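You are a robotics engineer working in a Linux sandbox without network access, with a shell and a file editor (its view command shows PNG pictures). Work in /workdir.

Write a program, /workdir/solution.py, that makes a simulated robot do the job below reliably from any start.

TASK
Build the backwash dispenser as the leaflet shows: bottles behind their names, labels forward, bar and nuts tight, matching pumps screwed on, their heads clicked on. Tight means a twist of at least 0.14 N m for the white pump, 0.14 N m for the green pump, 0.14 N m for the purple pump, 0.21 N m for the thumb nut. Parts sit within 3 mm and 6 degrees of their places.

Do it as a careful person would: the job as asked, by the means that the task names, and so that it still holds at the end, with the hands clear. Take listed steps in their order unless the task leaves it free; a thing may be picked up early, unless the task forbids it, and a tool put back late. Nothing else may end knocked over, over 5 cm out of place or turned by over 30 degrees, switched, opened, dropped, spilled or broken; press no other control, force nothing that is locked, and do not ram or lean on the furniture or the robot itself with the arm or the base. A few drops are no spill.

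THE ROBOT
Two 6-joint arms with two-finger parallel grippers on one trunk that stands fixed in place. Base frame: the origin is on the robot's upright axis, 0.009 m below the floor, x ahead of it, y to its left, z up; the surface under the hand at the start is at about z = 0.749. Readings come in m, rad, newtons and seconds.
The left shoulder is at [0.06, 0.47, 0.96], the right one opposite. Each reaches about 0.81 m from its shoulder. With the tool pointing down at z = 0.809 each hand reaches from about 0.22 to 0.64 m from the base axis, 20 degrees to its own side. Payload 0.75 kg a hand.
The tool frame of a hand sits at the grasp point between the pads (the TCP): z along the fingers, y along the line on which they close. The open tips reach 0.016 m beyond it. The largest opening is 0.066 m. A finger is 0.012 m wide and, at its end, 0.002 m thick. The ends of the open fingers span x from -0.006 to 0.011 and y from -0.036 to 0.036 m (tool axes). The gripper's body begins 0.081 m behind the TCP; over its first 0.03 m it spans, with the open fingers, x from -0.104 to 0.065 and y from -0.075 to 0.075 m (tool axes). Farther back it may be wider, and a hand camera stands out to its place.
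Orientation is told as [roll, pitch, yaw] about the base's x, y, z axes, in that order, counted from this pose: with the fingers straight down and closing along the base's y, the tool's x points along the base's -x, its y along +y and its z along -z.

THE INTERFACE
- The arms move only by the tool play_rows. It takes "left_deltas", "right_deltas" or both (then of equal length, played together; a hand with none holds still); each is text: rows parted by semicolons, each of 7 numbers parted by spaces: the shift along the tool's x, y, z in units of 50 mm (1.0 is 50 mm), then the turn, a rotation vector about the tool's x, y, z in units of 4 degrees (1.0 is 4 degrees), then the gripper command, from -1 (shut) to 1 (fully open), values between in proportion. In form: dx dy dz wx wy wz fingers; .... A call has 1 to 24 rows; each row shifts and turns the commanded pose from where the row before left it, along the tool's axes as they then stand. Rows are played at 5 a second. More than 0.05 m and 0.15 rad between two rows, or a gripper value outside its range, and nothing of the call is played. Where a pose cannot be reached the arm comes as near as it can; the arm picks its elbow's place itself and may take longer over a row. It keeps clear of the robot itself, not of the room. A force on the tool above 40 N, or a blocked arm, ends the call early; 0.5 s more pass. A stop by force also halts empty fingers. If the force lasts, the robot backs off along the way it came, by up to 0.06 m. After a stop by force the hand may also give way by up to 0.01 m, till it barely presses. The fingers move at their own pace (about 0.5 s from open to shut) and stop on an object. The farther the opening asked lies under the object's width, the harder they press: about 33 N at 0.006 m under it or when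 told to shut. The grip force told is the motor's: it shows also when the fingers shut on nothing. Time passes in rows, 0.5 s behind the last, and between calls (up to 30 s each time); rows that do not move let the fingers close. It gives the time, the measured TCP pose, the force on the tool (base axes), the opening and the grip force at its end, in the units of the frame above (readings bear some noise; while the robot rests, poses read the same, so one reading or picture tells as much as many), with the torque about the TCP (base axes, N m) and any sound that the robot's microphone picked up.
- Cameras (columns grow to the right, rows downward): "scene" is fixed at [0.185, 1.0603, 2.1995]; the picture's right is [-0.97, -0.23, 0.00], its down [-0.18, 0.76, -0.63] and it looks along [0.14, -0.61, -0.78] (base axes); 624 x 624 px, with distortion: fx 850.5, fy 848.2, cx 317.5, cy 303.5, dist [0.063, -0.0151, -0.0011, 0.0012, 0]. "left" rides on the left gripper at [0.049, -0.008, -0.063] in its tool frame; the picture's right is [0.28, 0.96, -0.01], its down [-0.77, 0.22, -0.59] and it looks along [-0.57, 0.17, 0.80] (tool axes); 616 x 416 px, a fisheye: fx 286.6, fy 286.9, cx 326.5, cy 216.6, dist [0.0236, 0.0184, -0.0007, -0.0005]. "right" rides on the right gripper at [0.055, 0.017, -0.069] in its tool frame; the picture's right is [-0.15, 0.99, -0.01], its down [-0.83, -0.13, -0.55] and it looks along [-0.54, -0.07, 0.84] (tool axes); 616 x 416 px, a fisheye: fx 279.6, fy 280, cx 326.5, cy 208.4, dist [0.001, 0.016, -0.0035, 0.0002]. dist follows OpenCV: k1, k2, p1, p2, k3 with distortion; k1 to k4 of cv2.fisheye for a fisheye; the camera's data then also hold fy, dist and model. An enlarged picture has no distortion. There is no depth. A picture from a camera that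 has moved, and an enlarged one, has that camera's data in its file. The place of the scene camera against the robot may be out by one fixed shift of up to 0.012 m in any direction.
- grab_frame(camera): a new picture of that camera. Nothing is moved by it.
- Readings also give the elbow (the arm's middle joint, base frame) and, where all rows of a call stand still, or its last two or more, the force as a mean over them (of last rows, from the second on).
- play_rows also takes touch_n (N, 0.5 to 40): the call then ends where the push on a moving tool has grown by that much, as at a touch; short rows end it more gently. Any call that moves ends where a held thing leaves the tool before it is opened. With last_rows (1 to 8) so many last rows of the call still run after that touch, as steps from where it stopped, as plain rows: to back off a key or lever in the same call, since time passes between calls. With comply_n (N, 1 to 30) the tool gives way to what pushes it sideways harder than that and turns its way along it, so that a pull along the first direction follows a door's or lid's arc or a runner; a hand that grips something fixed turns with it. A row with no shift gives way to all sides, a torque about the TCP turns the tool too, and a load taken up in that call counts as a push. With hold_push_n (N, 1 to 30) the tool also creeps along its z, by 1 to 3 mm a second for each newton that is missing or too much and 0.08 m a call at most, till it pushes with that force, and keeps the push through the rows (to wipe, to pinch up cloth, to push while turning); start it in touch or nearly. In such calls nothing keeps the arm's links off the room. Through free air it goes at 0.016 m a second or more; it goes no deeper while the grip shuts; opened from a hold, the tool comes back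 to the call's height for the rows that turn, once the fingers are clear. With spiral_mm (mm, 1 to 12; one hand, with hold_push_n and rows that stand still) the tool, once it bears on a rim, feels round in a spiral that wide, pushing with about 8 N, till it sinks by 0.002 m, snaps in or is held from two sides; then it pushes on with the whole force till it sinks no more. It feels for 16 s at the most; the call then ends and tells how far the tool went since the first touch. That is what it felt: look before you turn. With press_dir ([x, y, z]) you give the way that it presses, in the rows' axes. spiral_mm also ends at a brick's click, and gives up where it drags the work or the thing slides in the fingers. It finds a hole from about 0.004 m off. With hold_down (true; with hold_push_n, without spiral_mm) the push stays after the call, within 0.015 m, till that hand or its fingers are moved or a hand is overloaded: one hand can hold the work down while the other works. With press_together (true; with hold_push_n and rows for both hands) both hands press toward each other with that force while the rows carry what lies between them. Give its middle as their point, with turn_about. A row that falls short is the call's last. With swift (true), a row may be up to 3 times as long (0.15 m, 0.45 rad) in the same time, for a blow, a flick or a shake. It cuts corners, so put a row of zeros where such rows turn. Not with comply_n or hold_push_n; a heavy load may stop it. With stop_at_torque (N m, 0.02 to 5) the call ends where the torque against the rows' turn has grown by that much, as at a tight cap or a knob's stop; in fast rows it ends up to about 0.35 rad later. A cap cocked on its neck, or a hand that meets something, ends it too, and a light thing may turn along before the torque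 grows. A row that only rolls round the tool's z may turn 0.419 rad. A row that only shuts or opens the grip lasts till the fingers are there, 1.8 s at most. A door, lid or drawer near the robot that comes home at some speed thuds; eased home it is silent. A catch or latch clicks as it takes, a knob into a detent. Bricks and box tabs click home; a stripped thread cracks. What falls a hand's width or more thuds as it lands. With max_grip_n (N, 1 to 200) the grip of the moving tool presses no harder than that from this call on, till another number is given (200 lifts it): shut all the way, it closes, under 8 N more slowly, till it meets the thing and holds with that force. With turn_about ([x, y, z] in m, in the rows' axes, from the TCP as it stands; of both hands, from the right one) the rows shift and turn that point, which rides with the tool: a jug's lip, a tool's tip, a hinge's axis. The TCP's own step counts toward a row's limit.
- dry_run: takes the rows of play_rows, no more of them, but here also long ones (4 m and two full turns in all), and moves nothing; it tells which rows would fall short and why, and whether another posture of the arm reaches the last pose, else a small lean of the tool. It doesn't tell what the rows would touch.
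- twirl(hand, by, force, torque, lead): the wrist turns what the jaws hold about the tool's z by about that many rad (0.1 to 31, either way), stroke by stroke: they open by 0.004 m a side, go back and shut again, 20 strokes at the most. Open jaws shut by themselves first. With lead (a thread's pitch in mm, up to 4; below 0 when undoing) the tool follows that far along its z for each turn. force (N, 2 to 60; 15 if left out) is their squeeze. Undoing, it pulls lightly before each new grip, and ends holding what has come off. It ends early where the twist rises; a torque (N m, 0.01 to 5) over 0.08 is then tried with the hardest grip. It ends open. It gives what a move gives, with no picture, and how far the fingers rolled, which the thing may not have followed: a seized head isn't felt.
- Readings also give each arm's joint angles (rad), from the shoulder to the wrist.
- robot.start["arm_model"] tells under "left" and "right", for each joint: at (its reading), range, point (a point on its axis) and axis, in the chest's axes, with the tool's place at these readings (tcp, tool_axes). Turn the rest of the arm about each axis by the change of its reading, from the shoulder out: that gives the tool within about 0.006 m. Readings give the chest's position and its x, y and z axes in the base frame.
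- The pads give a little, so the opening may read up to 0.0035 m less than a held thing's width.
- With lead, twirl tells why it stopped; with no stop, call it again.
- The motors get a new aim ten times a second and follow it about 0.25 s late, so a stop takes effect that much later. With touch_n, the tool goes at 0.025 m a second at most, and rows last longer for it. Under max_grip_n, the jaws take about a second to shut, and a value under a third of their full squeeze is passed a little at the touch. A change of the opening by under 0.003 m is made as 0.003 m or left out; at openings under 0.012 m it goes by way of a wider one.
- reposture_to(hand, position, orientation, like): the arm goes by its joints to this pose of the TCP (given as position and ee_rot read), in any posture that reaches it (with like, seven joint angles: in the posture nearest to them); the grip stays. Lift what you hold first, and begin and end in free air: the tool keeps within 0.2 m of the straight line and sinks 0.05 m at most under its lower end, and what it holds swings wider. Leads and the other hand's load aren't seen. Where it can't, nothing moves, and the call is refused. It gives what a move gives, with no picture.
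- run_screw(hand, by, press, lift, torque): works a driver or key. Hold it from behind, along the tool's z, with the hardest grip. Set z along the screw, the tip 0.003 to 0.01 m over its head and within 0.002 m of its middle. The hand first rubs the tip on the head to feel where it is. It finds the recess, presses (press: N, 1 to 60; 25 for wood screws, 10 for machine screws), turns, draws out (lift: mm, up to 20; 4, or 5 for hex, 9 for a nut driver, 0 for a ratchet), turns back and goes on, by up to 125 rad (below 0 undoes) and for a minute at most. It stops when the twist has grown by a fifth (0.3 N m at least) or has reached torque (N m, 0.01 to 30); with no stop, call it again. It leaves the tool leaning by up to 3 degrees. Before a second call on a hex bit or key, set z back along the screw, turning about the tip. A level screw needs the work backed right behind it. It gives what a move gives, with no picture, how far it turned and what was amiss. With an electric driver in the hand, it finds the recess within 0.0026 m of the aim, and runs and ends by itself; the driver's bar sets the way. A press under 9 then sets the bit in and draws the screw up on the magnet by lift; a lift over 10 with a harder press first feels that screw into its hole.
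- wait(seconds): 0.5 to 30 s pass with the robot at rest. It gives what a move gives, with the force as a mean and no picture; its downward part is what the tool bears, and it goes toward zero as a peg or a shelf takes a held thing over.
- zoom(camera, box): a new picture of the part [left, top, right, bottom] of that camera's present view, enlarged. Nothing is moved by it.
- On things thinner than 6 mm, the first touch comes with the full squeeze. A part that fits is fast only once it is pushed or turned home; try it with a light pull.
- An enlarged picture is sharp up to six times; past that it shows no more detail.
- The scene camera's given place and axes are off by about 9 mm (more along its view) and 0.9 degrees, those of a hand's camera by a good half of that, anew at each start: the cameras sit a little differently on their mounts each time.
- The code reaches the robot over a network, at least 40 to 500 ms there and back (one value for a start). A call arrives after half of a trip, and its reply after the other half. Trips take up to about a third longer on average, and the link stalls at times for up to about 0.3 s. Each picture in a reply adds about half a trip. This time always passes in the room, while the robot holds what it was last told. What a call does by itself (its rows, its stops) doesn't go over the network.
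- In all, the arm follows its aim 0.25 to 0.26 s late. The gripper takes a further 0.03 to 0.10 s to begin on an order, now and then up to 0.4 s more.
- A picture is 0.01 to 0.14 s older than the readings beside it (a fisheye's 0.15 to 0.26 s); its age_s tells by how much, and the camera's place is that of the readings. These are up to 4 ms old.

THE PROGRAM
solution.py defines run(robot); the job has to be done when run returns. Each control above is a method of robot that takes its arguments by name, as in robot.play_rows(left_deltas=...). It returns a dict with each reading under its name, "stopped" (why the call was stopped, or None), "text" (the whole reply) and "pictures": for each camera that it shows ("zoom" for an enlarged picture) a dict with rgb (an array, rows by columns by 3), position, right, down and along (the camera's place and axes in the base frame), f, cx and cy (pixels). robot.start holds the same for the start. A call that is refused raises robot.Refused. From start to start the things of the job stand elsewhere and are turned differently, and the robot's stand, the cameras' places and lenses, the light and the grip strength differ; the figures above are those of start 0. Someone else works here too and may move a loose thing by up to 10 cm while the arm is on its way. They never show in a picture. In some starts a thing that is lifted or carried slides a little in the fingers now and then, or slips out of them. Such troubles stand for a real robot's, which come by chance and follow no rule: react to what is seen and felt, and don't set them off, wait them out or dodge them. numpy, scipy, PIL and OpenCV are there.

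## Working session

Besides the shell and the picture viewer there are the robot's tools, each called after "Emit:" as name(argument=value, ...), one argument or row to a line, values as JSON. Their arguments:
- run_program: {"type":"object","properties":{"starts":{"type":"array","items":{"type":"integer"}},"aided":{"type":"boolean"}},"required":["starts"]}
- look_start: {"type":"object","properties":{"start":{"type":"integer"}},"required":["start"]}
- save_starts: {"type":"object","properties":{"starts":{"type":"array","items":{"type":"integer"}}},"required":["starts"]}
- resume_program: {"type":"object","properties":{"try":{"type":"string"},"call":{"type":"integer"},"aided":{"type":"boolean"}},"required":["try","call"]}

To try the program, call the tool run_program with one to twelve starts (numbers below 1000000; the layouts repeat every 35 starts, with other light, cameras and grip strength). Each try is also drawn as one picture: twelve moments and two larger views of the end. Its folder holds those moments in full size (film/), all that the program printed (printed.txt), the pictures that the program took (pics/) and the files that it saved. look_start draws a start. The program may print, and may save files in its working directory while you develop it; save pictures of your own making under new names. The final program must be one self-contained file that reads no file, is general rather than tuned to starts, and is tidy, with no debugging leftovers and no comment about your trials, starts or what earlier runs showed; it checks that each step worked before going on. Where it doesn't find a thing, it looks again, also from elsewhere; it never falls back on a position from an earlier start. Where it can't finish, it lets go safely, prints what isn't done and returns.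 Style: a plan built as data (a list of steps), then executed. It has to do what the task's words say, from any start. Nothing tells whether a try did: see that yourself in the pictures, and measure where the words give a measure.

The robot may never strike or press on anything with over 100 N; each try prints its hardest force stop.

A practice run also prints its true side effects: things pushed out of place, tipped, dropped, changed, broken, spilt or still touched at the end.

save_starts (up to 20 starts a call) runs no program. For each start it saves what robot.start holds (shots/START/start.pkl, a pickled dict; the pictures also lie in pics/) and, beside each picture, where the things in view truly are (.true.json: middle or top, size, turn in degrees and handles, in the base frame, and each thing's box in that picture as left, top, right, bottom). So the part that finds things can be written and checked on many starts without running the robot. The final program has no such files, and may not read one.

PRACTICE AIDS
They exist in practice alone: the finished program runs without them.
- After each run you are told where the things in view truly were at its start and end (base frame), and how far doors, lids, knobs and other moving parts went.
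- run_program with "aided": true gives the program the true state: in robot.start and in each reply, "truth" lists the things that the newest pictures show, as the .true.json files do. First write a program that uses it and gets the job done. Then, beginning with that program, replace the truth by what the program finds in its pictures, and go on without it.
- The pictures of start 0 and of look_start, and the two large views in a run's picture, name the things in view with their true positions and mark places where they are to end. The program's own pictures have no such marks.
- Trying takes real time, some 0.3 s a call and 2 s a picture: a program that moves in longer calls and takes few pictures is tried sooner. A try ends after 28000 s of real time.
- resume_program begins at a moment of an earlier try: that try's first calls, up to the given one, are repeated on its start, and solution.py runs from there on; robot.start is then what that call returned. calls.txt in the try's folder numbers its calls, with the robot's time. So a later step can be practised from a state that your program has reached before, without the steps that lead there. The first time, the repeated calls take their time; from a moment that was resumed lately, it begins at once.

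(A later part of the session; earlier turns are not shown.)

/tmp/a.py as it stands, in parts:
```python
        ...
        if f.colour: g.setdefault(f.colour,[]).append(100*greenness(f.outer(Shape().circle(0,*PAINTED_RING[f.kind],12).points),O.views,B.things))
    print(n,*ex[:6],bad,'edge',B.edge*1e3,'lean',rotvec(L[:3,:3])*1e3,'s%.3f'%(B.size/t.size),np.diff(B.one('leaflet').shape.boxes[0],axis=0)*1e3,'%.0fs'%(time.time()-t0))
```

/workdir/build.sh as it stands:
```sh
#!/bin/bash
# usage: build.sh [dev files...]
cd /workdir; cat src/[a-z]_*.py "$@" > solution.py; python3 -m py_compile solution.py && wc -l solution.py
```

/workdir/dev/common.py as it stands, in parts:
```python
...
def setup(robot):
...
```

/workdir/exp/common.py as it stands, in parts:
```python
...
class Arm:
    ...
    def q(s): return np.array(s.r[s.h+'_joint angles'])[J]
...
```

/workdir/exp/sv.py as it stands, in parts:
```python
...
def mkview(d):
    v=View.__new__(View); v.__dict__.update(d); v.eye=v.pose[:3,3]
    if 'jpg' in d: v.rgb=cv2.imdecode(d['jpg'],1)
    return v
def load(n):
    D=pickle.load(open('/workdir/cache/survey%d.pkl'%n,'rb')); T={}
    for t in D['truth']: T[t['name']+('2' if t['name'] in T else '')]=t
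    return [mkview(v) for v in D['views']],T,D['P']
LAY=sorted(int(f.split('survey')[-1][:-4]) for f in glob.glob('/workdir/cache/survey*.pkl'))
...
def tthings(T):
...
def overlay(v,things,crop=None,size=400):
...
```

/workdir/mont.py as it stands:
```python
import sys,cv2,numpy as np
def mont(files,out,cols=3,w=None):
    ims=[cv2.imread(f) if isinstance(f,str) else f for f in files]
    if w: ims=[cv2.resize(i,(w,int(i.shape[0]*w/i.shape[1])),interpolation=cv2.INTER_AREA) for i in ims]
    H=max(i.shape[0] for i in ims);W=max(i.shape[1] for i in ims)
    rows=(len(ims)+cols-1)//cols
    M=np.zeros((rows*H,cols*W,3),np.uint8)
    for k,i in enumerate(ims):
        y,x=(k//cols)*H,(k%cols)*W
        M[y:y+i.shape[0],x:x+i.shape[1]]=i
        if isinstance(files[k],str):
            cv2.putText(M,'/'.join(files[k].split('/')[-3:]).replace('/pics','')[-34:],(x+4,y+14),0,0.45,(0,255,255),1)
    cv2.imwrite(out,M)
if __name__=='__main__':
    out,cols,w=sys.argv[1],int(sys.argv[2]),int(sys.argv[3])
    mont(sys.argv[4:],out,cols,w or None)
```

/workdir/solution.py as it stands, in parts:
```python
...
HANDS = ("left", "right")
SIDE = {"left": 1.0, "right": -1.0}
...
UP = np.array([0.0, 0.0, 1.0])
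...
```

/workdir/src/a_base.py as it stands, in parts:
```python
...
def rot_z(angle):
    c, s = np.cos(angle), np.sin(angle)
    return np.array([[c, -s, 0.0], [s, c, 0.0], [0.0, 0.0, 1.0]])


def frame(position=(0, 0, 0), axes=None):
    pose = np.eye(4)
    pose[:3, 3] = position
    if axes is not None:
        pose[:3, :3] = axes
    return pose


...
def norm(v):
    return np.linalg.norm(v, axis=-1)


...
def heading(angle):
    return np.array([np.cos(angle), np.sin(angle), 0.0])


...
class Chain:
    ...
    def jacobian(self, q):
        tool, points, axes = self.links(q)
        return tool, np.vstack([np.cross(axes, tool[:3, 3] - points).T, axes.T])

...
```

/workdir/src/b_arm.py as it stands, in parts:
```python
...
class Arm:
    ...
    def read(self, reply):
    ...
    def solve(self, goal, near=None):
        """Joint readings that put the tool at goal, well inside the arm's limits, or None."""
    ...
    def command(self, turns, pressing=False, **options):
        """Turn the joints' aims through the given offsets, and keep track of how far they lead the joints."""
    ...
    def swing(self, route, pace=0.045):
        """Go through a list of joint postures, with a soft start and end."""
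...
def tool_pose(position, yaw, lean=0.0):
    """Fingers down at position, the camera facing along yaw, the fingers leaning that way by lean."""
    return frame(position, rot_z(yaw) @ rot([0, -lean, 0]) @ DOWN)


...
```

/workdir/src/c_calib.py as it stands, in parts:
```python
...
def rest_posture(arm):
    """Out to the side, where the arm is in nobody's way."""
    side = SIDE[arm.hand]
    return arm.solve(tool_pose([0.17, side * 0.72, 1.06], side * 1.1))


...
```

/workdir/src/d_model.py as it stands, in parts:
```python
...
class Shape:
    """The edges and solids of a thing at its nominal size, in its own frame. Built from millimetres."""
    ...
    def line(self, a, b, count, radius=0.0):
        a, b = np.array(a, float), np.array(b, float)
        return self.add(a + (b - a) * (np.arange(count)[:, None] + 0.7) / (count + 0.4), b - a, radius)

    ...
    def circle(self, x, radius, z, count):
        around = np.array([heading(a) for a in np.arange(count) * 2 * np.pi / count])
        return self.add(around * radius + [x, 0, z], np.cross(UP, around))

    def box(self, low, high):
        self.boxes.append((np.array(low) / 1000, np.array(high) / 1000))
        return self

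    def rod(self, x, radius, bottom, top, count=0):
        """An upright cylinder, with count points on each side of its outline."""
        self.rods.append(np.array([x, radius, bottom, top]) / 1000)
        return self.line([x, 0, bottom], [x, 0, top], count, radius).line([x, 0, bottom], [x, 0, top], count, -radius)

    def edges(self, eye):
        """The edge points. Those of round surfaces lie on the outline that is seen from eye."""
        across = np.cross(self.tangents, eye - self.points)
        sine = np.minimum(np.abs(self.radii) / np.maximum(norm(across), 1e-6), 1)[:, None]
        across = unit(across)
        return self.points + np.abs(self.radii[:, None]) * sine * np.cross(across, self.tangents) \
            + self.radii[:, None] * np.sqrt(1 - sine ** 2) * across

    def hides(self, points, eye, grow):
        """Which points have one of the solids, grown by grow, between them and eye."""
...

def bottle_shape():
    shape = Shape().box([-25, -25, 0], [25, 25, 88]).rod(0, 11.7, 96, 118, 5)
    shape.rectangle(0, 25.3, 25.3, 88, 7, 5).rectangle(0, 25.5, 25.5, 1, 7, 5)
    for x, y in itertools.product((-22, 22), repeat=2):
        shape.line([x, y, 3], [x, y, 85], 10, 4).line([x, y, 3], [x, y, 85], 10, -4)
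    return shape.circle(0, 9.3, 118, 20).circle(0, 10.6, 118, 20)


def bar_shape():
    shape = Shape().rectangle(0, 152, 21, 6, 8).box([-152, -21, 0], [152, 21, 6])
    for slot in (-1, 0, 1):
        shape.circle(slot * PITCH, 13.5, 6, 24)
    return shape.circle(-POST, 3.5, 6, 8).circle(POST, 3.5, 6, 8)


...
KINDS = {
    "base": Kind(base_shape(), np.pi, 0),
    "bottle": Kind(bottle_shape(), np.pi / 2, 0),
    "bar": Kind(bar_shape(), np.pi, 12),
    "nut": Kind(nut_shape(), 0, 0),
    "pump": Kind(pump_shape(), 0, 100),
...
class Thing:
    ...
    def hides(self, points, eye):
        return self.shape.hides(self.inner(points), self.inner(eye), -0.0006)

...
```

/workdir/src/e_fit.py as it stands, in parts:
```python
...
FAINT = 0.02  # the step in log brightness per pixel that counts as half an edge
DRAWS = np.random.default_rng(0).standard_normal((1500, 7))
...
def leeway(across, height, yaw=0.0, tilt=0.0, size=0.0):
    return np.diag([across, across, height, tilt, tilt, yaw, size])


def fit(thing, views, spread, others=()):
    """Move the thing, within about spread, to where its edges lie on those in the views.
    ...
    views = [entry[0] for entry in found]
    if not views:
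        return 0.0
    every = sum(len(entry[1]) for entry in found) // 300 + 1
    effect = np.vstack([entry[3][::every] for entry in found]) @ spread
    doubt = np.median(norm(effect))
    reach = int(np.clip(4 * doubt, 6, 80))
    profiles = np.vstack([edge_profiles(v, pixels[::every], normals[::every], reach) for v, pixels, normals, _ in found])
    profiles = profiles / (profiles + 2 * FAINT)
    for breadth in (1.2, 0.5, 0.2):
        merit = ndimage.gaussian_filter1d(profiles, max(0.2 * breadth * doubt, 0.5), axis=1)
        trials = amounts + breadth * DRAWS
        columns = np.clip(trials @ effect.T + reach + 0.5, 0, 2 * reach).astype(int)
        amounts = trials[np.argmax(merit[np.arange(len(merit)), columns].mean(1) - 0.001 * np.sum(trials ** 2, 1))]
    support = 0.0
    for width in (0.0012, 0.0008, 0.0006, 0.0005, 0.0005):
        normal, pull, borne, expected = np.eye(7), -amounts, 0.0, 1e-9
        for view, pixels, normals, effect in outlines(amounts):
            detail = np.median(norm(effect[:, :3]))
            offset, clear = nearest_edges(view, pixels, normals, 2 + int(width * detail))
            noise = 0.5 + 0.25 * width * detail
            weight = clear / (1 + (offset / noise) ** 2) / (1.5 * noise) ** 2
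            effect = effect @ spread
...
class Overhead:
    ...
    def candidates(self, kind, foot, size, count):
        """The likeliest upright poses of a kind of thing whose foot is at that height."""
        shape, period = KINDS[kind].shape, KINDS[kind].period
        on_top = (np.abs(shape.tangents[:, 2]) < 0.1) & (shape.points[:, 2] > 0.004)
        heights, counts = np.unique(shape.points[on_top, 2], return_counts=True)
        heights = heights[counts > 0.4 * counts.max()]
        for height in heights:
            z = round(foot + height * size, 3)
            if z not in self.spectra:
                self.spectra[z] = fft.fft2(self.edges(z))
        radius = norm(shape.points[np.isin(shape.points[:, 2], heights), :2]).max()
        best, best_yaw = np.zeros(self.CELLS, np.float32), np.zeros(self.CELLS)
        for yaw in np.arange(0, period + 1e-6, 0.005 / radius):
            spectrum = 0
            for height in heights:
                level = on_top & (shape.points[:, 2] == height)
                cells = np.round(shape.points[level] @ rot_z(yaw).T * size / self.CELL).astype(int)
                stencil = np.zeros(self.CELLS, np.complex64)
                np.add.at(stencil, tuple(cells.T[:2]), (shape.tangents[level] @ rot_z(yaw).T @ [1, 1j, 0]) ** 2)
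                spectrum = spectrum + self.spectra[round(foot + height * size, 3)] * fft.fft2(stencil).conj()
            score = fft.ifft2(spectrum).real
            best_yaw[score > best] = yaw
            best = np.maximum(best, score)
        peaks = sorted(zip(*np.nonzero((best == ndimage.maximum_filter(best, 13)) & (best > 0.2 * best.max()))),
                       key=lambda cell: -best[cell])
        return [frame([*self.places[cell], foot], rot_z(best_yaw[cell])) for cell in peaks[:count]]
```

View /workdir/v/a.png

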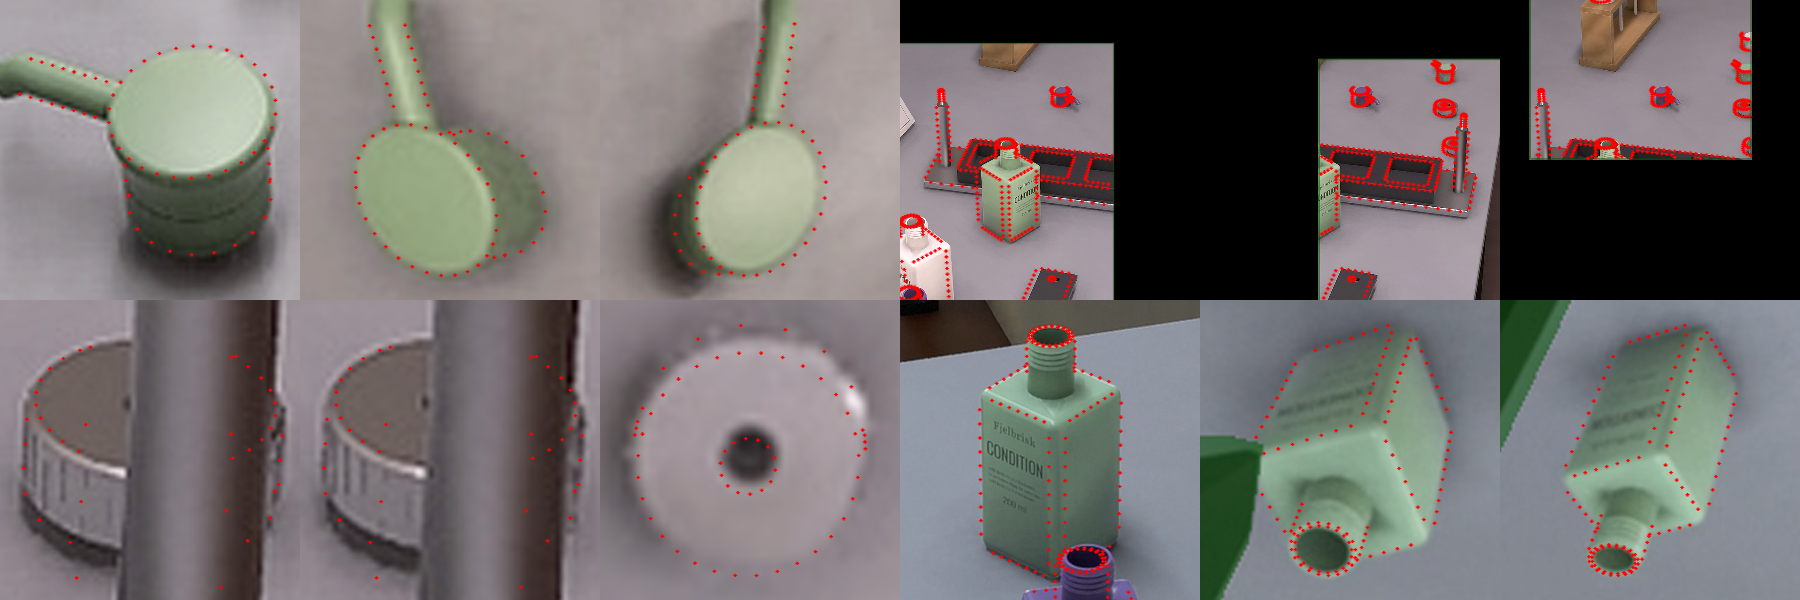

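```bash
cd /workdir; python3 - <<'EOF'
s=open('src/e_fit.py').read()
a=s.index('    for breadth in (1.2'); b=s.index('    support = 0.0')
s=s[:a]+'''    trials, scatter = 1.3 * DRAWS, np.eye(7)
    for _ in range(6):
        merit = ndimage.gaussian_filter1d(profiles, max(0.25 * np.median(norm(effect @ scatter)), 0.5), axis=1)
        columns = np.clip(trials @ effect.T + reach + 0.5, 0, 2 * reach).astype(int)
        best = trials[np.argsort(0.001 * np.sum(trials ** 2, 1) - merit[np.arange(len(merit)), columns] @ votes)[:20]]
        scatter = 0.6 * np.linalg.cholesky(np.cov(best.T) + 1e-4 * np.eye(7))
        trials = np.repeat(best, len(DRAWS) // 20, axis=0) + DRAWS @ scatter.T
    amounts = best[0]
'''+s[b:]
s=s.replace('''    profiles = profiles / (profiles + 2 * FAINT)
''','''    profiles = profiles / (profiles + 2 * FAINT)
    votes = np.concatenate([np.full(len(entry[1][::every]), sum(norm(v.eye - entry[0].eye) < 0.001 for v in views) ** -0.7)
                            for entry in found])
    votes = votes / votes.sum()
''')
open('src/e_fit.py','w').write(s)
s=open('src/d_model.py').read()
a=s.index('def bottle_shape'); b=s.index('def bar_shape')
s=s[:a]+'''def bottle_shape(sz=86.5, sr=3.5, fz=3, fr=3):
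    shape = Shape().box([-26.4, -22.5, 3], [26.4, 22.5, 87]).box([-22.5, -26.4, 3], [22.5, 26.4, 87])
    shape.box([-23, -23, 0], [23, 23, 90.5]).rod(0, 11.7, 96, 118, 5)
    for x, y, side in itertools.product((-1, 1), repeat=3):
        shape.line([22 * x, 22 * y, 3], [22 * x, 22 * y, 85], 10, 4 * side)
        for z, r in ((sz, sr), (fz, fr)):
            shape.line([(26 - r) * x, (26 - r) * y, z], [-(26 - r) * y, (26 - r) * x, z], 8, r * side)
    return shape.circle(0, 9.3, 118, 24).circle(0, 10.6, 118, 16)


'''+s[b:]
open('src/d_model.py','w').write(s)
EOF
cat > /tmp/b.py <<'EOF'
exec(open('exp/sv.py').read())
D=[]
for n in LAY[:8]:
    V,T,P=load(n); TT=tthings(T); V=V[-14:]
    for t in TT.values():
        for k in(1,.3): fit(t,V,k*leeway(.005,.003,.03 if KINDS[t.kind].period else 0),TT.values())
    D.append((V,TT))
def ev(p):
    sh=bottle_shape(*p); r=[]
    for V,TT in D:
        for t in TT.values():
            if t.kind=='bottle': u=Thing('bottle',t.pose,t.size,sh); r.append(fit(u,V,leeway(.001,.001,.02),[o for o in TT.values() if o is not t]))
    return np.mean(r),np.min(r)
for p in [(86.5,3.5,3,3),(85.5,3.5,3,3),(87.5,3.5,3,3),(88.5,2.5,3,3),(87,2,3,3),(86.5,3.5,2,2),(86.5,3.5,4,4)]: print(p,ev(p))
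EOF
python3 /tmp/b.py
```

```text
(86.5, 3.5, 3, 3) (np.float64(0.5958946545497853), np.float64(0.48245022175317037))
(85.5, 3.5, 3, 3) (np.float64(0.6101920376771167), np.float64(0.49343696275078586))
(87.5, 3.5, 3, 3) (np.float64(0.5631851886502505), np.float64(0.4532051705819351))
(88.5, 2.5, 3, 3) (np.float64(0.5471292399594242), np.float64(0.44636418000155476))
(87, 2, 3, 3) (np.float64(0.5782671628996254), np.float64(0.4779399236836598))
(86.5, 3.5, 2, 2) (np.float64(0.5970320211772132), np.float64(0.49310233654198093))
(86.5, 3.5, 4, 4) (np.float64(0.601691885629689), np.float64(0.4858254465816136))
```

```bash
cd /workdir; sed -i 's/^for p in .*/for p in [(85,4,4,4),(84,4,4,4),(83,4,4,4),(85,3,4,4),(84,3,4,4),(85,4,2,3),(85,4,3,4)]: print(p,ev(p))/' /tmp/b.py; cat >> /tmp/b.py <<'EOF'
ims=[]
out,P,E,T=pickle.load(open('runs/008_start7/geo.pkl','rb')); V=[mkview(v) for n,v in out]; s=1.0225
for v in V: v.opening=.066
sh=bottle_shape(85,4,4,4)
t=Thing('bottle',frame([.387,.329,.7355],rot_z(np.radians(-80))),s,sh); print(fit(t,V[12:15],leeway(.001,.001,.02))); ims=[overlay(v,[t],t,450) for v in V[13:15]]
for V,TT in D[1:3]:
    t=TT['purple toner bottle']; t.shape=sh; fit(t,V,leeway(.001,.001,.02),TT.values()); ims.append(overlay(V[5],[t],t,450))
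mont(ims,'v/a.png',4)
EOF
python3 /tmp/b.py
```

```text
(85, 4, 4, 4) (np.float64(0.6205269775195288), np.float64(0.501044551142441))
(84, 4, 4, 4) (np.float64(0.6078248301427738), np.float64(0.502239065837014))
(83, 4, 4, 4) (np.float64(0.6054147051369111), np.float64(0.495392889579263))
(85, 3, 4, 4) (np.float64(0.613765178420137), np.float64(0.5027313113675428))
(84, 3, 4, 4) (np.float64(0.6051649945035128), np.float64(0.4968598906800535))
(85, 4, 2, 3) (np.float64(0.612244158771667), np.float64(0.4924526939035486))
(85, 4, 3, 4) (np.float64(0.6116773793993803), np.float64(0.48582947993297054))
0.699377994341173
```

View /workdir/v/a.png

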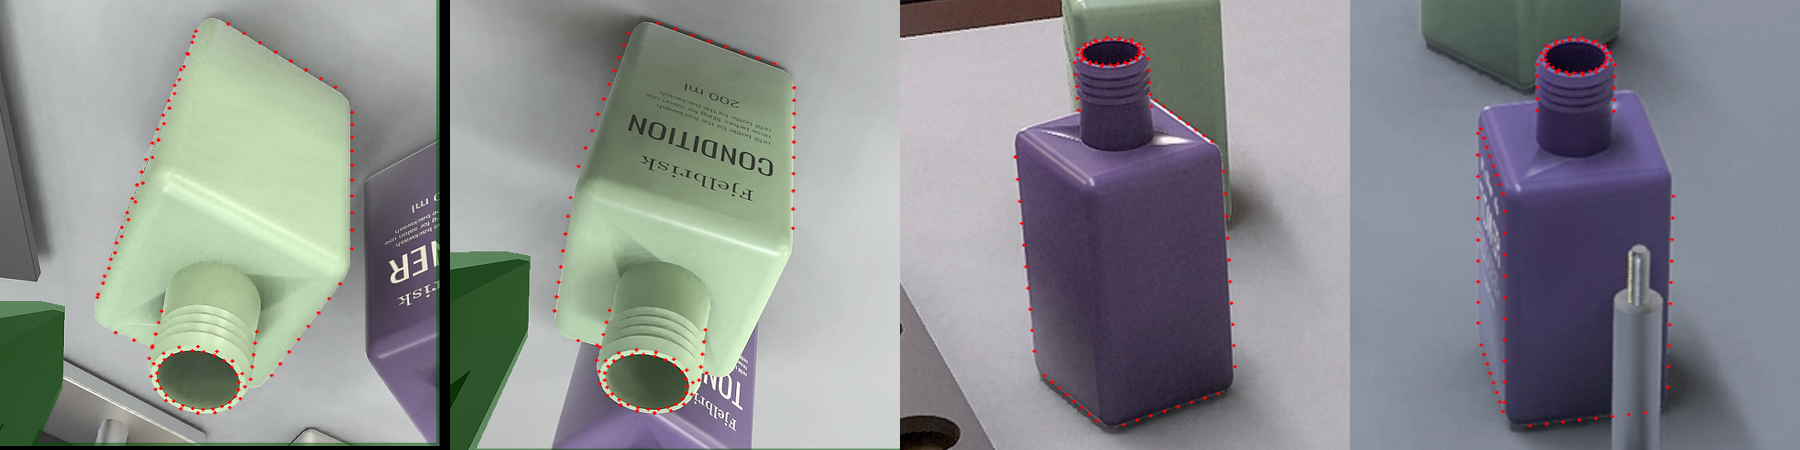

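```bash
cd /workdir; python3 - <<'EOF'
s=open('src/d_model.py').read()
a=s.index('def bottle_shape'); b=s.index('def bar_shape')
s=s[:a]+'''def bottle_shape():
    shape = Shape().box([-26.2, -21.8, 4], [26.2, 21.8, 85]).box([-21.8, -26.2, 4], [21.8, 26.2, 85])
    shape.box([-21.8, -21.8, 0], [21.8, 21.8, 89.4]).rod(0, 11.7, 98, 118, 5).rod(0, 10.6, 89, 98)
    for x, y, radius in itertools.product((-21.8, 21.8), (-21.8, 21.8), (-4, 4)):
        shape.line([x, y, 4], [x, y, 85], 10, radius)
        shape.line([x, y, 4], [-y, x, 4], 10, radius).line([x, y, 85], [-y, x, 85], 10, radius)
    return shape.circle(0, 9.3, 118, 24).circle(0, 10.6, 118, 16)


'''+s[b:]
open('src/d_model.py','w').write(s)
s=open('src/e_fit.py').read()
s=s.replace('''        on_top = (np.abs(shape.tangents[:, 2]) < 0.1) & (shape.points[:, 2] > 0.004)
''','''        points = shape.edges(10 * UP)
        on_top = (np.abs(shape.tangents[:, 2]) < 0.1) & (points[:, 2] > 0.005) & ~shape.hides(points, 10 * UP, -0.001)
''').replace('np.round(shape.points[level] @ rot_z','np.round(points[level] @ rot_z')
open('src/e_fit.py','w').write(s)
EOF
sed -i "s/'s%.3f'%(B.size\/t.size),np.diff(B.one('leaflet').shape.boxes\[0\],axis=0)\*1e3/'s%.3f'%(B.size\/t.size),'dz%.1f'%(1e3*(B.height-h))/" /tmp/a.py; python3 /tmp/a.py
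```

```text
0 base 79/0 bottle 64/38 bar 84/0 pump 63/0 head 74/30 nut 72/45 [] edge [ 999.  -34. -262.] lean [-0. -5.  0.] s1.004 dz0.6 7s
1 base 70/0 bottle 54/0 bar 87/0 pump 61/0 head 69/50 nut 68/39 [] edge [ 997.  -74. -291.] lean [ 2. -5.  0.] s0.996 dz0.6 7s
2 base 76/0 bottle 58/0 bar 79/0 pump 61/0 head 66/49 nut 68/37 [] edge [1000.   22. -316.] lean [ 0. -1.  0.] s0.999 dz0.6 7s
3 base 75/0 bottle 61/36 bar 88/0 pump 59/32 head 72/45 nut 71/31 [] edge [1000.   30. -288.] lean [-1. -0.  0.] s0.998 dz1.0 6s
4 base 74/0 bottle 65/34 bar 81/0 pump 60/31 head 72/44 nut 71/42 [('white shampoo bottle', array([   5.,   -3.,   -2.,    0.,    0., 1561.]))] edge [ 992.  129. -196.] lean [-1.  1.  0.] s0.998 dz1.0 6s
5 base 58/0 bottle 62/0 bar 80/0 pump 63/34 head 75/45 nut 59/40 [] edge [1000.   22. -296.] lean [-1. -4.  0.] s0.996 dz0.9 7s
6 base 66/0 bottle 59/32 bar 85/0 pump 59/0 head 69/37 nut 65/0 [] edge [ 993. -117. -262.] lean [ -2. -14.   0.] s0.997 dz0.4 5s
8 base 75/0 bottle 59/30 bar 74/0 pump 64/31 head 74/33 nut 69/31 [] edge [ 997.   78. -323.] lean [-1. -1.  0.] s1.001 dz1.0 6s
9 base 71/0 bottle 54/0 bar 74/0 pump 57/0 head 72/45 nut 75/39 [] edge [ 999.   34. -302.] lean [ -3. -12.   0.] s0.999 dz1.0 6s
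10 base 81/0 bottle 66/35 bar 88/0 pump 60/0 head 64/44 nut 73/37 [('white shampoo bottle', array([   0.,    1.,    2.,    0.,    0., 1560.]))] edge [ 999.   34. -192.] lean [ 0. -5.  0.] s1.000 dz0.6 6s
12 base 74/0 bottle 58/39 bar 78/0 pump 56/33 head 70/35 nut 69/0 [] edge [ 997.  -78. -249.] lean [-0. -2.  0.] s0.998 dz0.7 7s
13 base 74/0 bottle 58/33 bar 88/0 pump 57/32 head 64/49 nut 67/56 [] edge [ 994. -113. -304.] lean [-0. -3.  0.] s0.998 dz0.4 6s
```

```bash
cd /workdir; cat > dev/e1.py <<'EOF'
def run(robot):
    arms,cams=setup(robot); L=[]
    for h in HANDS:
      a=arms[h]
      for r in (.33,.54):
        p=a.shoulder+heading(-SIDE[h]*.8)*r; p[2]=.97
        a.swing([a.solve(tool_pose([.4,SIDE[h]*.3,1.05],0)),a.solve(tool_pose(p,-SIDE[h]*.8))])
        for j,d in ((1,.012),(2,.008),(0,.004),(4,.006)):
            tot=0; q0=a.q.copy(); out=[]
            for s in [-1]*6+[1]*7:
                a.command([np.eye(6)[j]*s*d],pressing=True,rest=2); tot+=s*d
                J=a.chain.jacobian(a.q)[1]; w=np.r_[a.force,a.reply[h+'_wrist_torque']]
                out.append((tot-(a.q[j]-q0[j]),(J.T@w)[j],a.force[2]))
            out=np.array(out); L.append(out); k=np.polyfit(out[:,0],out[:,1],1)
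            print(h,r,j,'k %.1f res(mrad) %.1f'%(k[0],1e3*np.std(out[:,1]-np.polyval(k,out[:,0]))/abs(k[0])),'play %.1f'%(np.ptp(out[:,0])*1e3),'tau %.2f %.2f'%(out[:,1].min(),out[:,1].max()))
            if j==1 and h=='right': print(out[:,0]*1e3,out[:,1]*10,out[:,2])
      a.swing([a.solve(tool_pose([.4,SIDE[h]*.3,1.05],0)),rest_posture(a)])
EOF
./build.sh dev/common.py dev/e1.py
```

```text
1156 solution.py
```

Emit:
run_program(
  starts=[36,44],
)

```text
start 36: the program ran to its end; ended at 314 s after 216 calls; force stops 0; side effects: none; picture: runs/031_start36/film.png
truly, at the start (base frame, m): dispenser base middle [0.495, -0.051, 0.798], turned 15.0 degrees; white shampoo bottle middle [0.656, 0.163, 0.797], turned -56.0 degrees; green conditioner bottle middle [0.556, 0.375, 0.797], turned -100.0 degrees; purple toner bottle middle [0.511, 0.252, 0.797], turned -167.0 degrees; locking bar middle [0.427, 0.215, 0.752], turned 90.0 degrees; white pump middle [0.582, -0.284, 0.813], turned -144.0 degrees; white pump head middle [0.446, -0.264, 0.748], turned -98.0 degrees; green pump middle [0.542, -0.237, 0.813], turned -65.0 degrees; green pump head middle [0.385, -0.514, 0.748], turned -93.0 degrees; purple pump middle [0.622, -0.332, 0.813], turned 78.0 degrees; purple pump head middle [0.413, -0.315, 0.748], turned -125.0 degrees; thumb nut middle [0.32, -0.282, 0.745], turned 22.0 degrees; thumb nut middle [0.362, -0.393, 0.745], turned -84.0 degrees; pump stand middle [0.582, -0.284, 0.788], turned -50.0 degrees; bar rest middle [0.424, 0.215, 0.743], turned -90.0 degrees
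truly, at the end (base frame, m): dispenser base middle [0.495, -0.051, 0.798], turned 15.0 degrees; white shampoo bottle middle [0.656, 0.163, 0.797], turned -56.0 degrees; green conditioner bottle middle [0.556, 0.375, 0.797], turned -100.0 degrees; purple toner bottle middle [0.511, 0.252, 0.797], turned -167.0 degrees; locking bar middle [0.427, 0.215, 0.752], turned 90.0 degrees; white pump middle [0.582, -0.284, 0.813], turned -144.0 degrees; white pump head middle [0.446, -0.264, 0.748], turned -98.0 degrees; green pump middle [0.542, -0.237, 0.813], turned -65.0 degrees; green pump head middle [0.385, -0.514, 0.748], turned -93.0 degrees; purple pump middle [0.622, -0.332, 0.813], turned 78.0 degrees; purple pump head middle [0.413, -0.315, 0.748], turned -125.0 degrees; thumb nut middle [0.32, -0.282, 0.745], turned 22.0 degrees; thumb nut middle [0.362, -0.393, 0.745], turned -84.0 degrees
left 0.33 1 k -28.3 res(mrad) 3.4 play 36.3 tau -1.01 0.24
left 0.33 2 k -297.3 res(mrad) 2.4 play 15.5 tau -1.66 2.92
left 0.33 0 k -68.6 res(mrad) 1.7 play 9.2 tau -0.33 0.27
left 0.33 4 k -59.9 res(mrad) 2.4 play 17.3 tau -0.32 0.89
left 0.54 1 k -31.0 res(mrad) 20.3 play 53.3 tau -1.00 2.21
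left 0.54 2 k -62.6 res(mrad) 32.2 play 12.1 tau -2.15 3.40
left 0.54 0 k -84.0 res(mrad) 1.3 play 6.7 tau -0.38 0.52
left 0.54 4 k -182.8 res(mrad) 3.6 play 16.5 tau -0.91 2.53
right 0.33 1 k -22.1 res(mrad) 9.4 play 35.1 tau -1.12 0.13
[-0.  -1.2  4.3  2.2  5.   3.6 15.2 27.5 33.9 31.7 31.5 30.3 28. ] [ -2.2   1.3   0.2  -0.3   0.2  -0.   -4.3  -6.9 -11.2  -8.5  -2.   -4.7  -4.8] [ 1.1 -0.8  1.3  0.3  1.4  0.7  2.7  2.6  4.2  2.1 -0.1  1.1  0.7]
right 0.33 2 k -275.0 res(mrad) 3.1 play 18.0 tau -1.59 2.99
right 0.33 0 k -46.7 res(mrad) 1.8 play 7.8 tau -0.27 0.26
right 0.33 4 k -52.6 res(mrad) 1.9 play 16.0 tau -0.52 0.40
right 0.54 1 k -27.8 res(mrad) 52.9 play 47.4 tau -1.83 2.40
[-13.3 -25.1 -38.  -35.2 -41.7 -36.5 -24.9 -12.3  -0.6  -2.3   1.8  -2.7   5.7] [  6.1  16.7  24.  -12.6  19.5   4.7 -17.3   4.3 -18.3  17.1  -2.5  22.8 -18.1] [-1.  -3.4 -5.   3.4 -3.9 -0.1  4.5 -1.1  4.2 -4.2  0.6 -5.   3.9]
right 0.54 2 k -306.0 res(mrad) 6.2 play 16.2 tau -2.30 3.95
right 0.54 0 k -51.5 res(mrad) 1.5 play 7.6 tau -0.30 0.24
right 0.54 4 k 13.5 res(mrad) 85.1 play 19.7 tau -1.09 2.90

start 44: the program ran to its end; ended at 328 s after 216 calls; force stops 0; side effects: none; picture: runs/031_start44/film.png
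truly, at the start (base frame, m): dispenser base middle [0.486, -0.01, 0.793], turned 22.0 degrees; white shampoo bottle middle [0.561, 0.362, 0.791], turned -104.0 degrees; green conditioner bottle middle [0.702, 0.449, 0.791], turned -96.0 degrees; purple toner bottle middle [0.535, 0.259, 0.791], turned -38.0 degrees; locking bar middle [0.44, 0.372, 0.748], turned 82.0 degrees; white pump middle [0.594, -0.327, 0.808], turned -90.0 degrees; white pump head middle [0.455, -0.288, 0.743], turned 93.0 degrees; green pump middle [0.603, -0.266, 0.808], turned 133.0 degrees; green pump head middle [0.409, -0.146, 0.743], turned 70.0 degrees; purple pump middle [0.612, -0.204, 0.808], turned -114.0 degrees; purple pump head middle [0.473, -0.158, 0.743], turned -90.0 degrees; thumb nut middle [0.43, -0.333, 0.739], turned -60.0 degrees; thumb nut middle [0.377, -0.209, 0.739], turned 62.0 degrees; pump stand middle [0.603, -0.266, 0.782], turned -98.0 degrees; bar rest middle [0.438, 0.374, 0.739], turned -88.0 degrees
truly, at the end (base frame, m): dispenser base middle [0.486, -0.01, 0.793], turned 22.0 degrees; white shampoo bottle middle [0.561, 0.362, 0.791], turned -104.0 degrees; green conditioner bottle middle [0.702, 0.449, 0.791], turned -96.0 degrees; purple toner bottle middle [0.535, 0.259, 0.791], turned -38.0 degrees; locking bar middle [0.44, 0.372, 0.748], turned 82.0 degrees; white pump middle [0.594, -0.327, 0.808], turned -90.0 degrees; white pump head middle [0.455, -0.288, 0.743], turned 93.0 degrees; green pump middle [0.603, -0.266, 0.808], turned 133.0 degrees; green pump head middle [0.409, -0.146, 0.743], turned 70.0 degrees; purple pump middle [0.612, -0.204, 0.808], turned -114.0 degrees; purple pump head middle [0.473, -0.158, 0.743], turned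 -90.0 degrees; thumb nut middle [0.43, -0.333, 0.739], turned -60.0 degrees; thumb nut middle [0.377, -0.209, 0.739], turned 62.0 degrees
left 0.33 1 k -30.6 res(mrad) 10.3 play 34.6 tau -1.13 0.71
left 0.33 2 k -357.5 res(mrad) 2.1 play 16.5 tau -1.98 3.02
left 0.33 0 k -43.1 res(mrad) 3.5 play 12.5 tau -0.34 0.26
left 0.33 4 k -84.0 res(mrad) 3.3 play 17.6 tau -0.38 1.44
left 0.54 1 k 49.2 res(mrad) 26.7 play 39.6 tau -1.56 2.43
left 0.54 2 k 275.2 res(mrad) 8.0 play 22.6 tau -3.23 4.54
left 0.54 0 k -63.9 res(mrad) 2.1 play 8.9 tau -0.46 0.31
left 0.54 4 k -190.7 res(mrad) 5.3 play 18.3 tau -1.64 2.50
right 0.33 1 k -40.3 res(mrad) 4.1 play 33.7 tau -1.12 0.51
[-3.7 -4.5 -5.6 -7.3 -5.8 -5.8  6.2 18.3 24.3 26.4 24.7 22.5 24.7] [  4.9   1.8   2.7   3.9   5.1   4.9  -1.8  -6.3  -6.4 -11.2  -6.5  -5.1 -11. ] [-1.2 -0.1 -0.5 -0.6 -1.8 -1.6  1.9  2.6  2.2  3.6  1.6  1.2  3.2]
right 0.33 2 k -361.5 res(mrad) 2.2 play 16.8 tau -2.16 3.13
right 0.33 0 k -45.7 res(mrad) 2.7 play 10.5 tau -0.33 0.31
right 0.33 4 k -58.3 res(mrad) 2.7 play 15.4 tau -0.44 0.68
right 0.54 1 k 9.6 res(mrad) 123.7 play 51.6 tau -2.04 2.33
[-12.5 -23.6 -27.2 -25.9 -26.9 -27.  -14.7  -2.3   9.4  21.6  24.4  22.8  19.5] [ 23.3  -5.7 -15.9 -15.   -6.7  -3.3 -17.1 -11.  -13.9 -20.4  -0.3   0.5  12.4] [-5.   1.6  3.9  3.9  2.   1.6  4.7  2.6  3.   4.2 -0.3  0.  -2.9]
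right 0.54 2 k -116.8 res(mrad) 19.1 play 23.1 tau -2.20 4.61
right 0.54 0 k -48.0 res(mrad) 1.4 play 11.0 tau -0.24 0.23
right 0.54 4 k -222.9 res(mrad) 4.3 play 19.8 tau -1.56 3.35
```

```bash
cd /workdir; python3 - <<'EOF'
import pickle,numpy as np
np.set_printoptions(precision=3,suppress=True,linewidth=200)
S=pickle.load(open('shots/0/start.pkl','rb'))
for h in('left','right'):
    m=S['arm_model'][h]; print(h,'at',m['at'],'range',m['range']); print(np.array(m['point']).tolist(),np.array(m['axis']).round(2).tolist(),m['tcp'])
EOF
grep -h -A14 -i "torque" runs/017_start7/printed.txt | tail -22 | cut -c1-170; tail -12 runs/018_start7/printed.txt | cut -c1-170
```

```text
left at [0.93445, 0.43214, 0.0, 1.14947, -0.0007, 1.57551, 0.93393] range [[-3.05433, 3.05433], [-1.81514, 1.22173], [0.0, 0.0], [0.03491, 3.10669], [-3.05433, 3.05433], [-1.8326, 2.19911], [-3.05433, 3.05433]]
[[0.06, 0.47, -0.048], [0.06, 0.47, 0.0], [0.06, 0.47, 0.0], [0.1668, 0.3255, 0.2475], [0.2856, 0.1646, 0.2453], [0.3451, 0.0842, 0.2443], [0.3442, 0.0855, 0.1395]] [[0.0, 0.0, -1.0], [0.8, 0.59, 0.0], [0.0, 0.0, 0.0], [0.8, 0.59, 0.0], [-0.59, 0.8, 0.01], [0.8, 0.59, 0.0], [0.01, -0.01, 1.0]] [0.3434, 0.0868, 0.0445]
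right at [0.49428, 0.13456, 0.0, 1.57062, 0.00262, 1.44827, 0.49218] range [[-3.05433, 3.05433], [-1.81514, 1.22173], [0.0, 0.0], [0.03491, 3.10669], [-3.05433, 3.05433], [-1.8326, 2.19911], [-3.05433, 3.05433]]
[[0.06, -0.47, -0.0481], [0.06, -0.47, 0.0], [0.06, -0.47, 0.0], [0.1474, -0.4229, 0.2893], [0.3218, -0.3289, 0.2625], [0.4091, -0.2819, 0.2491], [0.4079, -0.2822, 0.1444]] [[0.0, 0.0, 1.0], [-0.47, 0.88, 0.0], [0.0, 0.0, 0.0], [-0.47, 0.88, 0.0], [0.87, 0.47, -0.13], [-0.47, 0.88, 0.0], [-0.01, -0.0, -1.0]] [0.4069, -0.2825, 0.0494]
turn 3.94 t343 [ 421.1 -112.1  864.3] F [ 0.6  1.9 -0.1] M [-14.   7. -35.] w25.7 g 30.7 stopped in row 16 (right hand): the torque grew by the amount asked; the commande
   held [0.419, -0.113, 0.855] -89.0 0 [-0.2 -2.2  9.3]
more -0.003 t344 [ 421.1 -112.1  864.3] F [ 3.6  3.9 -0.3] M [3. 7. 3.] w25.7 g 31.1 None 
   held [0.419, -0.113, 0.855] -89.0 0 [-0.1 -2.2  9.3]

more 0.024 t346 [ 420.9 -111.8  864.3] F [4.5 4.5 1.1] M [-12.   8.  16.] w25.7 g 30.9 None 
   held [0.419, -0.113, 0.855] -89.0 0 [-0.5 -2.2  9.3]

more 0.020 t347 [ 420.9 -111.6  864.3] F [5.  5.8 1.1] M [-20.  12.  18.] w25.7 g 30.7 None 
   held [0.419, -0.113, 0.855] -89.0 0 [-0.7 -2.2  9.3]

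more 0.031 t349 [ 420.9 -111.6  864.2] F [4.  3.9 1.3] M [-19.   1.  20.] w25.7 g 31.1 None 
   held [0.419, -0.113, 0.855] -89.0 0 [-0.7 -2.1  9.3]

more 0.024 t350 [ 420.9 -111.6  864.3] F [5.2 6.  2.5] M [-12.  12.  21.] w25.7 g 31.0 None 
   held [0.419, -0.047, 0.842] 48.0 1 [ 0.  -2.3 43.8]
turn 4.79 t473 [421.2 -47.8 877.5] F [-10.5 -13.4   0.5] M [ 19. -25.   6.] w31.2 g 30.7 None 
   held [0.419, -0.048, 0.836] 133.0 0 [-0.2 -2.  41.5]
turn 4.79 t484 [421.2 -48.  875.4] F [-1.1 -1.5 -0.7] M [-9.  2.  6.] w30.8 g 30.1 None 
   held [0.419, -0.047, 0.834] -142.0 1 [ 1.  -2.1 41.4]
turn 4.77 t496 [421.6 -48.3 874. ] F [-5.3 -8.5  0. ] M [ 13. -20.  23.] w30.8 g 31.0 None 
   held [0.419, -0.047, 0.831] -55.0 1 [ 1.3 -2.4 43. ]
turn 0.15 t511 [420.7 -48.3 872.8] F [ 8.3 10.   4.1] M [-23.  12. -25.] w30.8 g 31.5 stopped in row 3 (right hand): the torque grew by the amount asked; the commanded po
   held [0.419, -0.048, 0.83] -57.0 0 [-1.8 -0.  42.8]
0.04 0.05/-58 0.12/-60 0.29/-61 0.26/-64 0.32/-66 0.27/-68 0.53/-69 0.53/-69 0.53/-69 0.54/-69 0.47/-69 0.42/-69 0.21/-69 0.19/-69 0.20/-69 0.39/-69 0.38/-69 0.36/-69 0.2
-0.04 -0.07/-69 -0.11/-67 -0.16/-66 -0.26/-66 0.01/-66stopped in row 1 (right hand): the held thing left the tool; the commanded pose is now the measured one -0.06/-66 -0
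0.06 0.03/-67 0.02/-67 0.03/-67 0.01/-67 -0.01/-67 0.08/-67 0.04/-67 0.03/-67 0.00/-67 0.03/-67 -0.01/-67 0.01/-67 0.02/-67 0.07/-67
```

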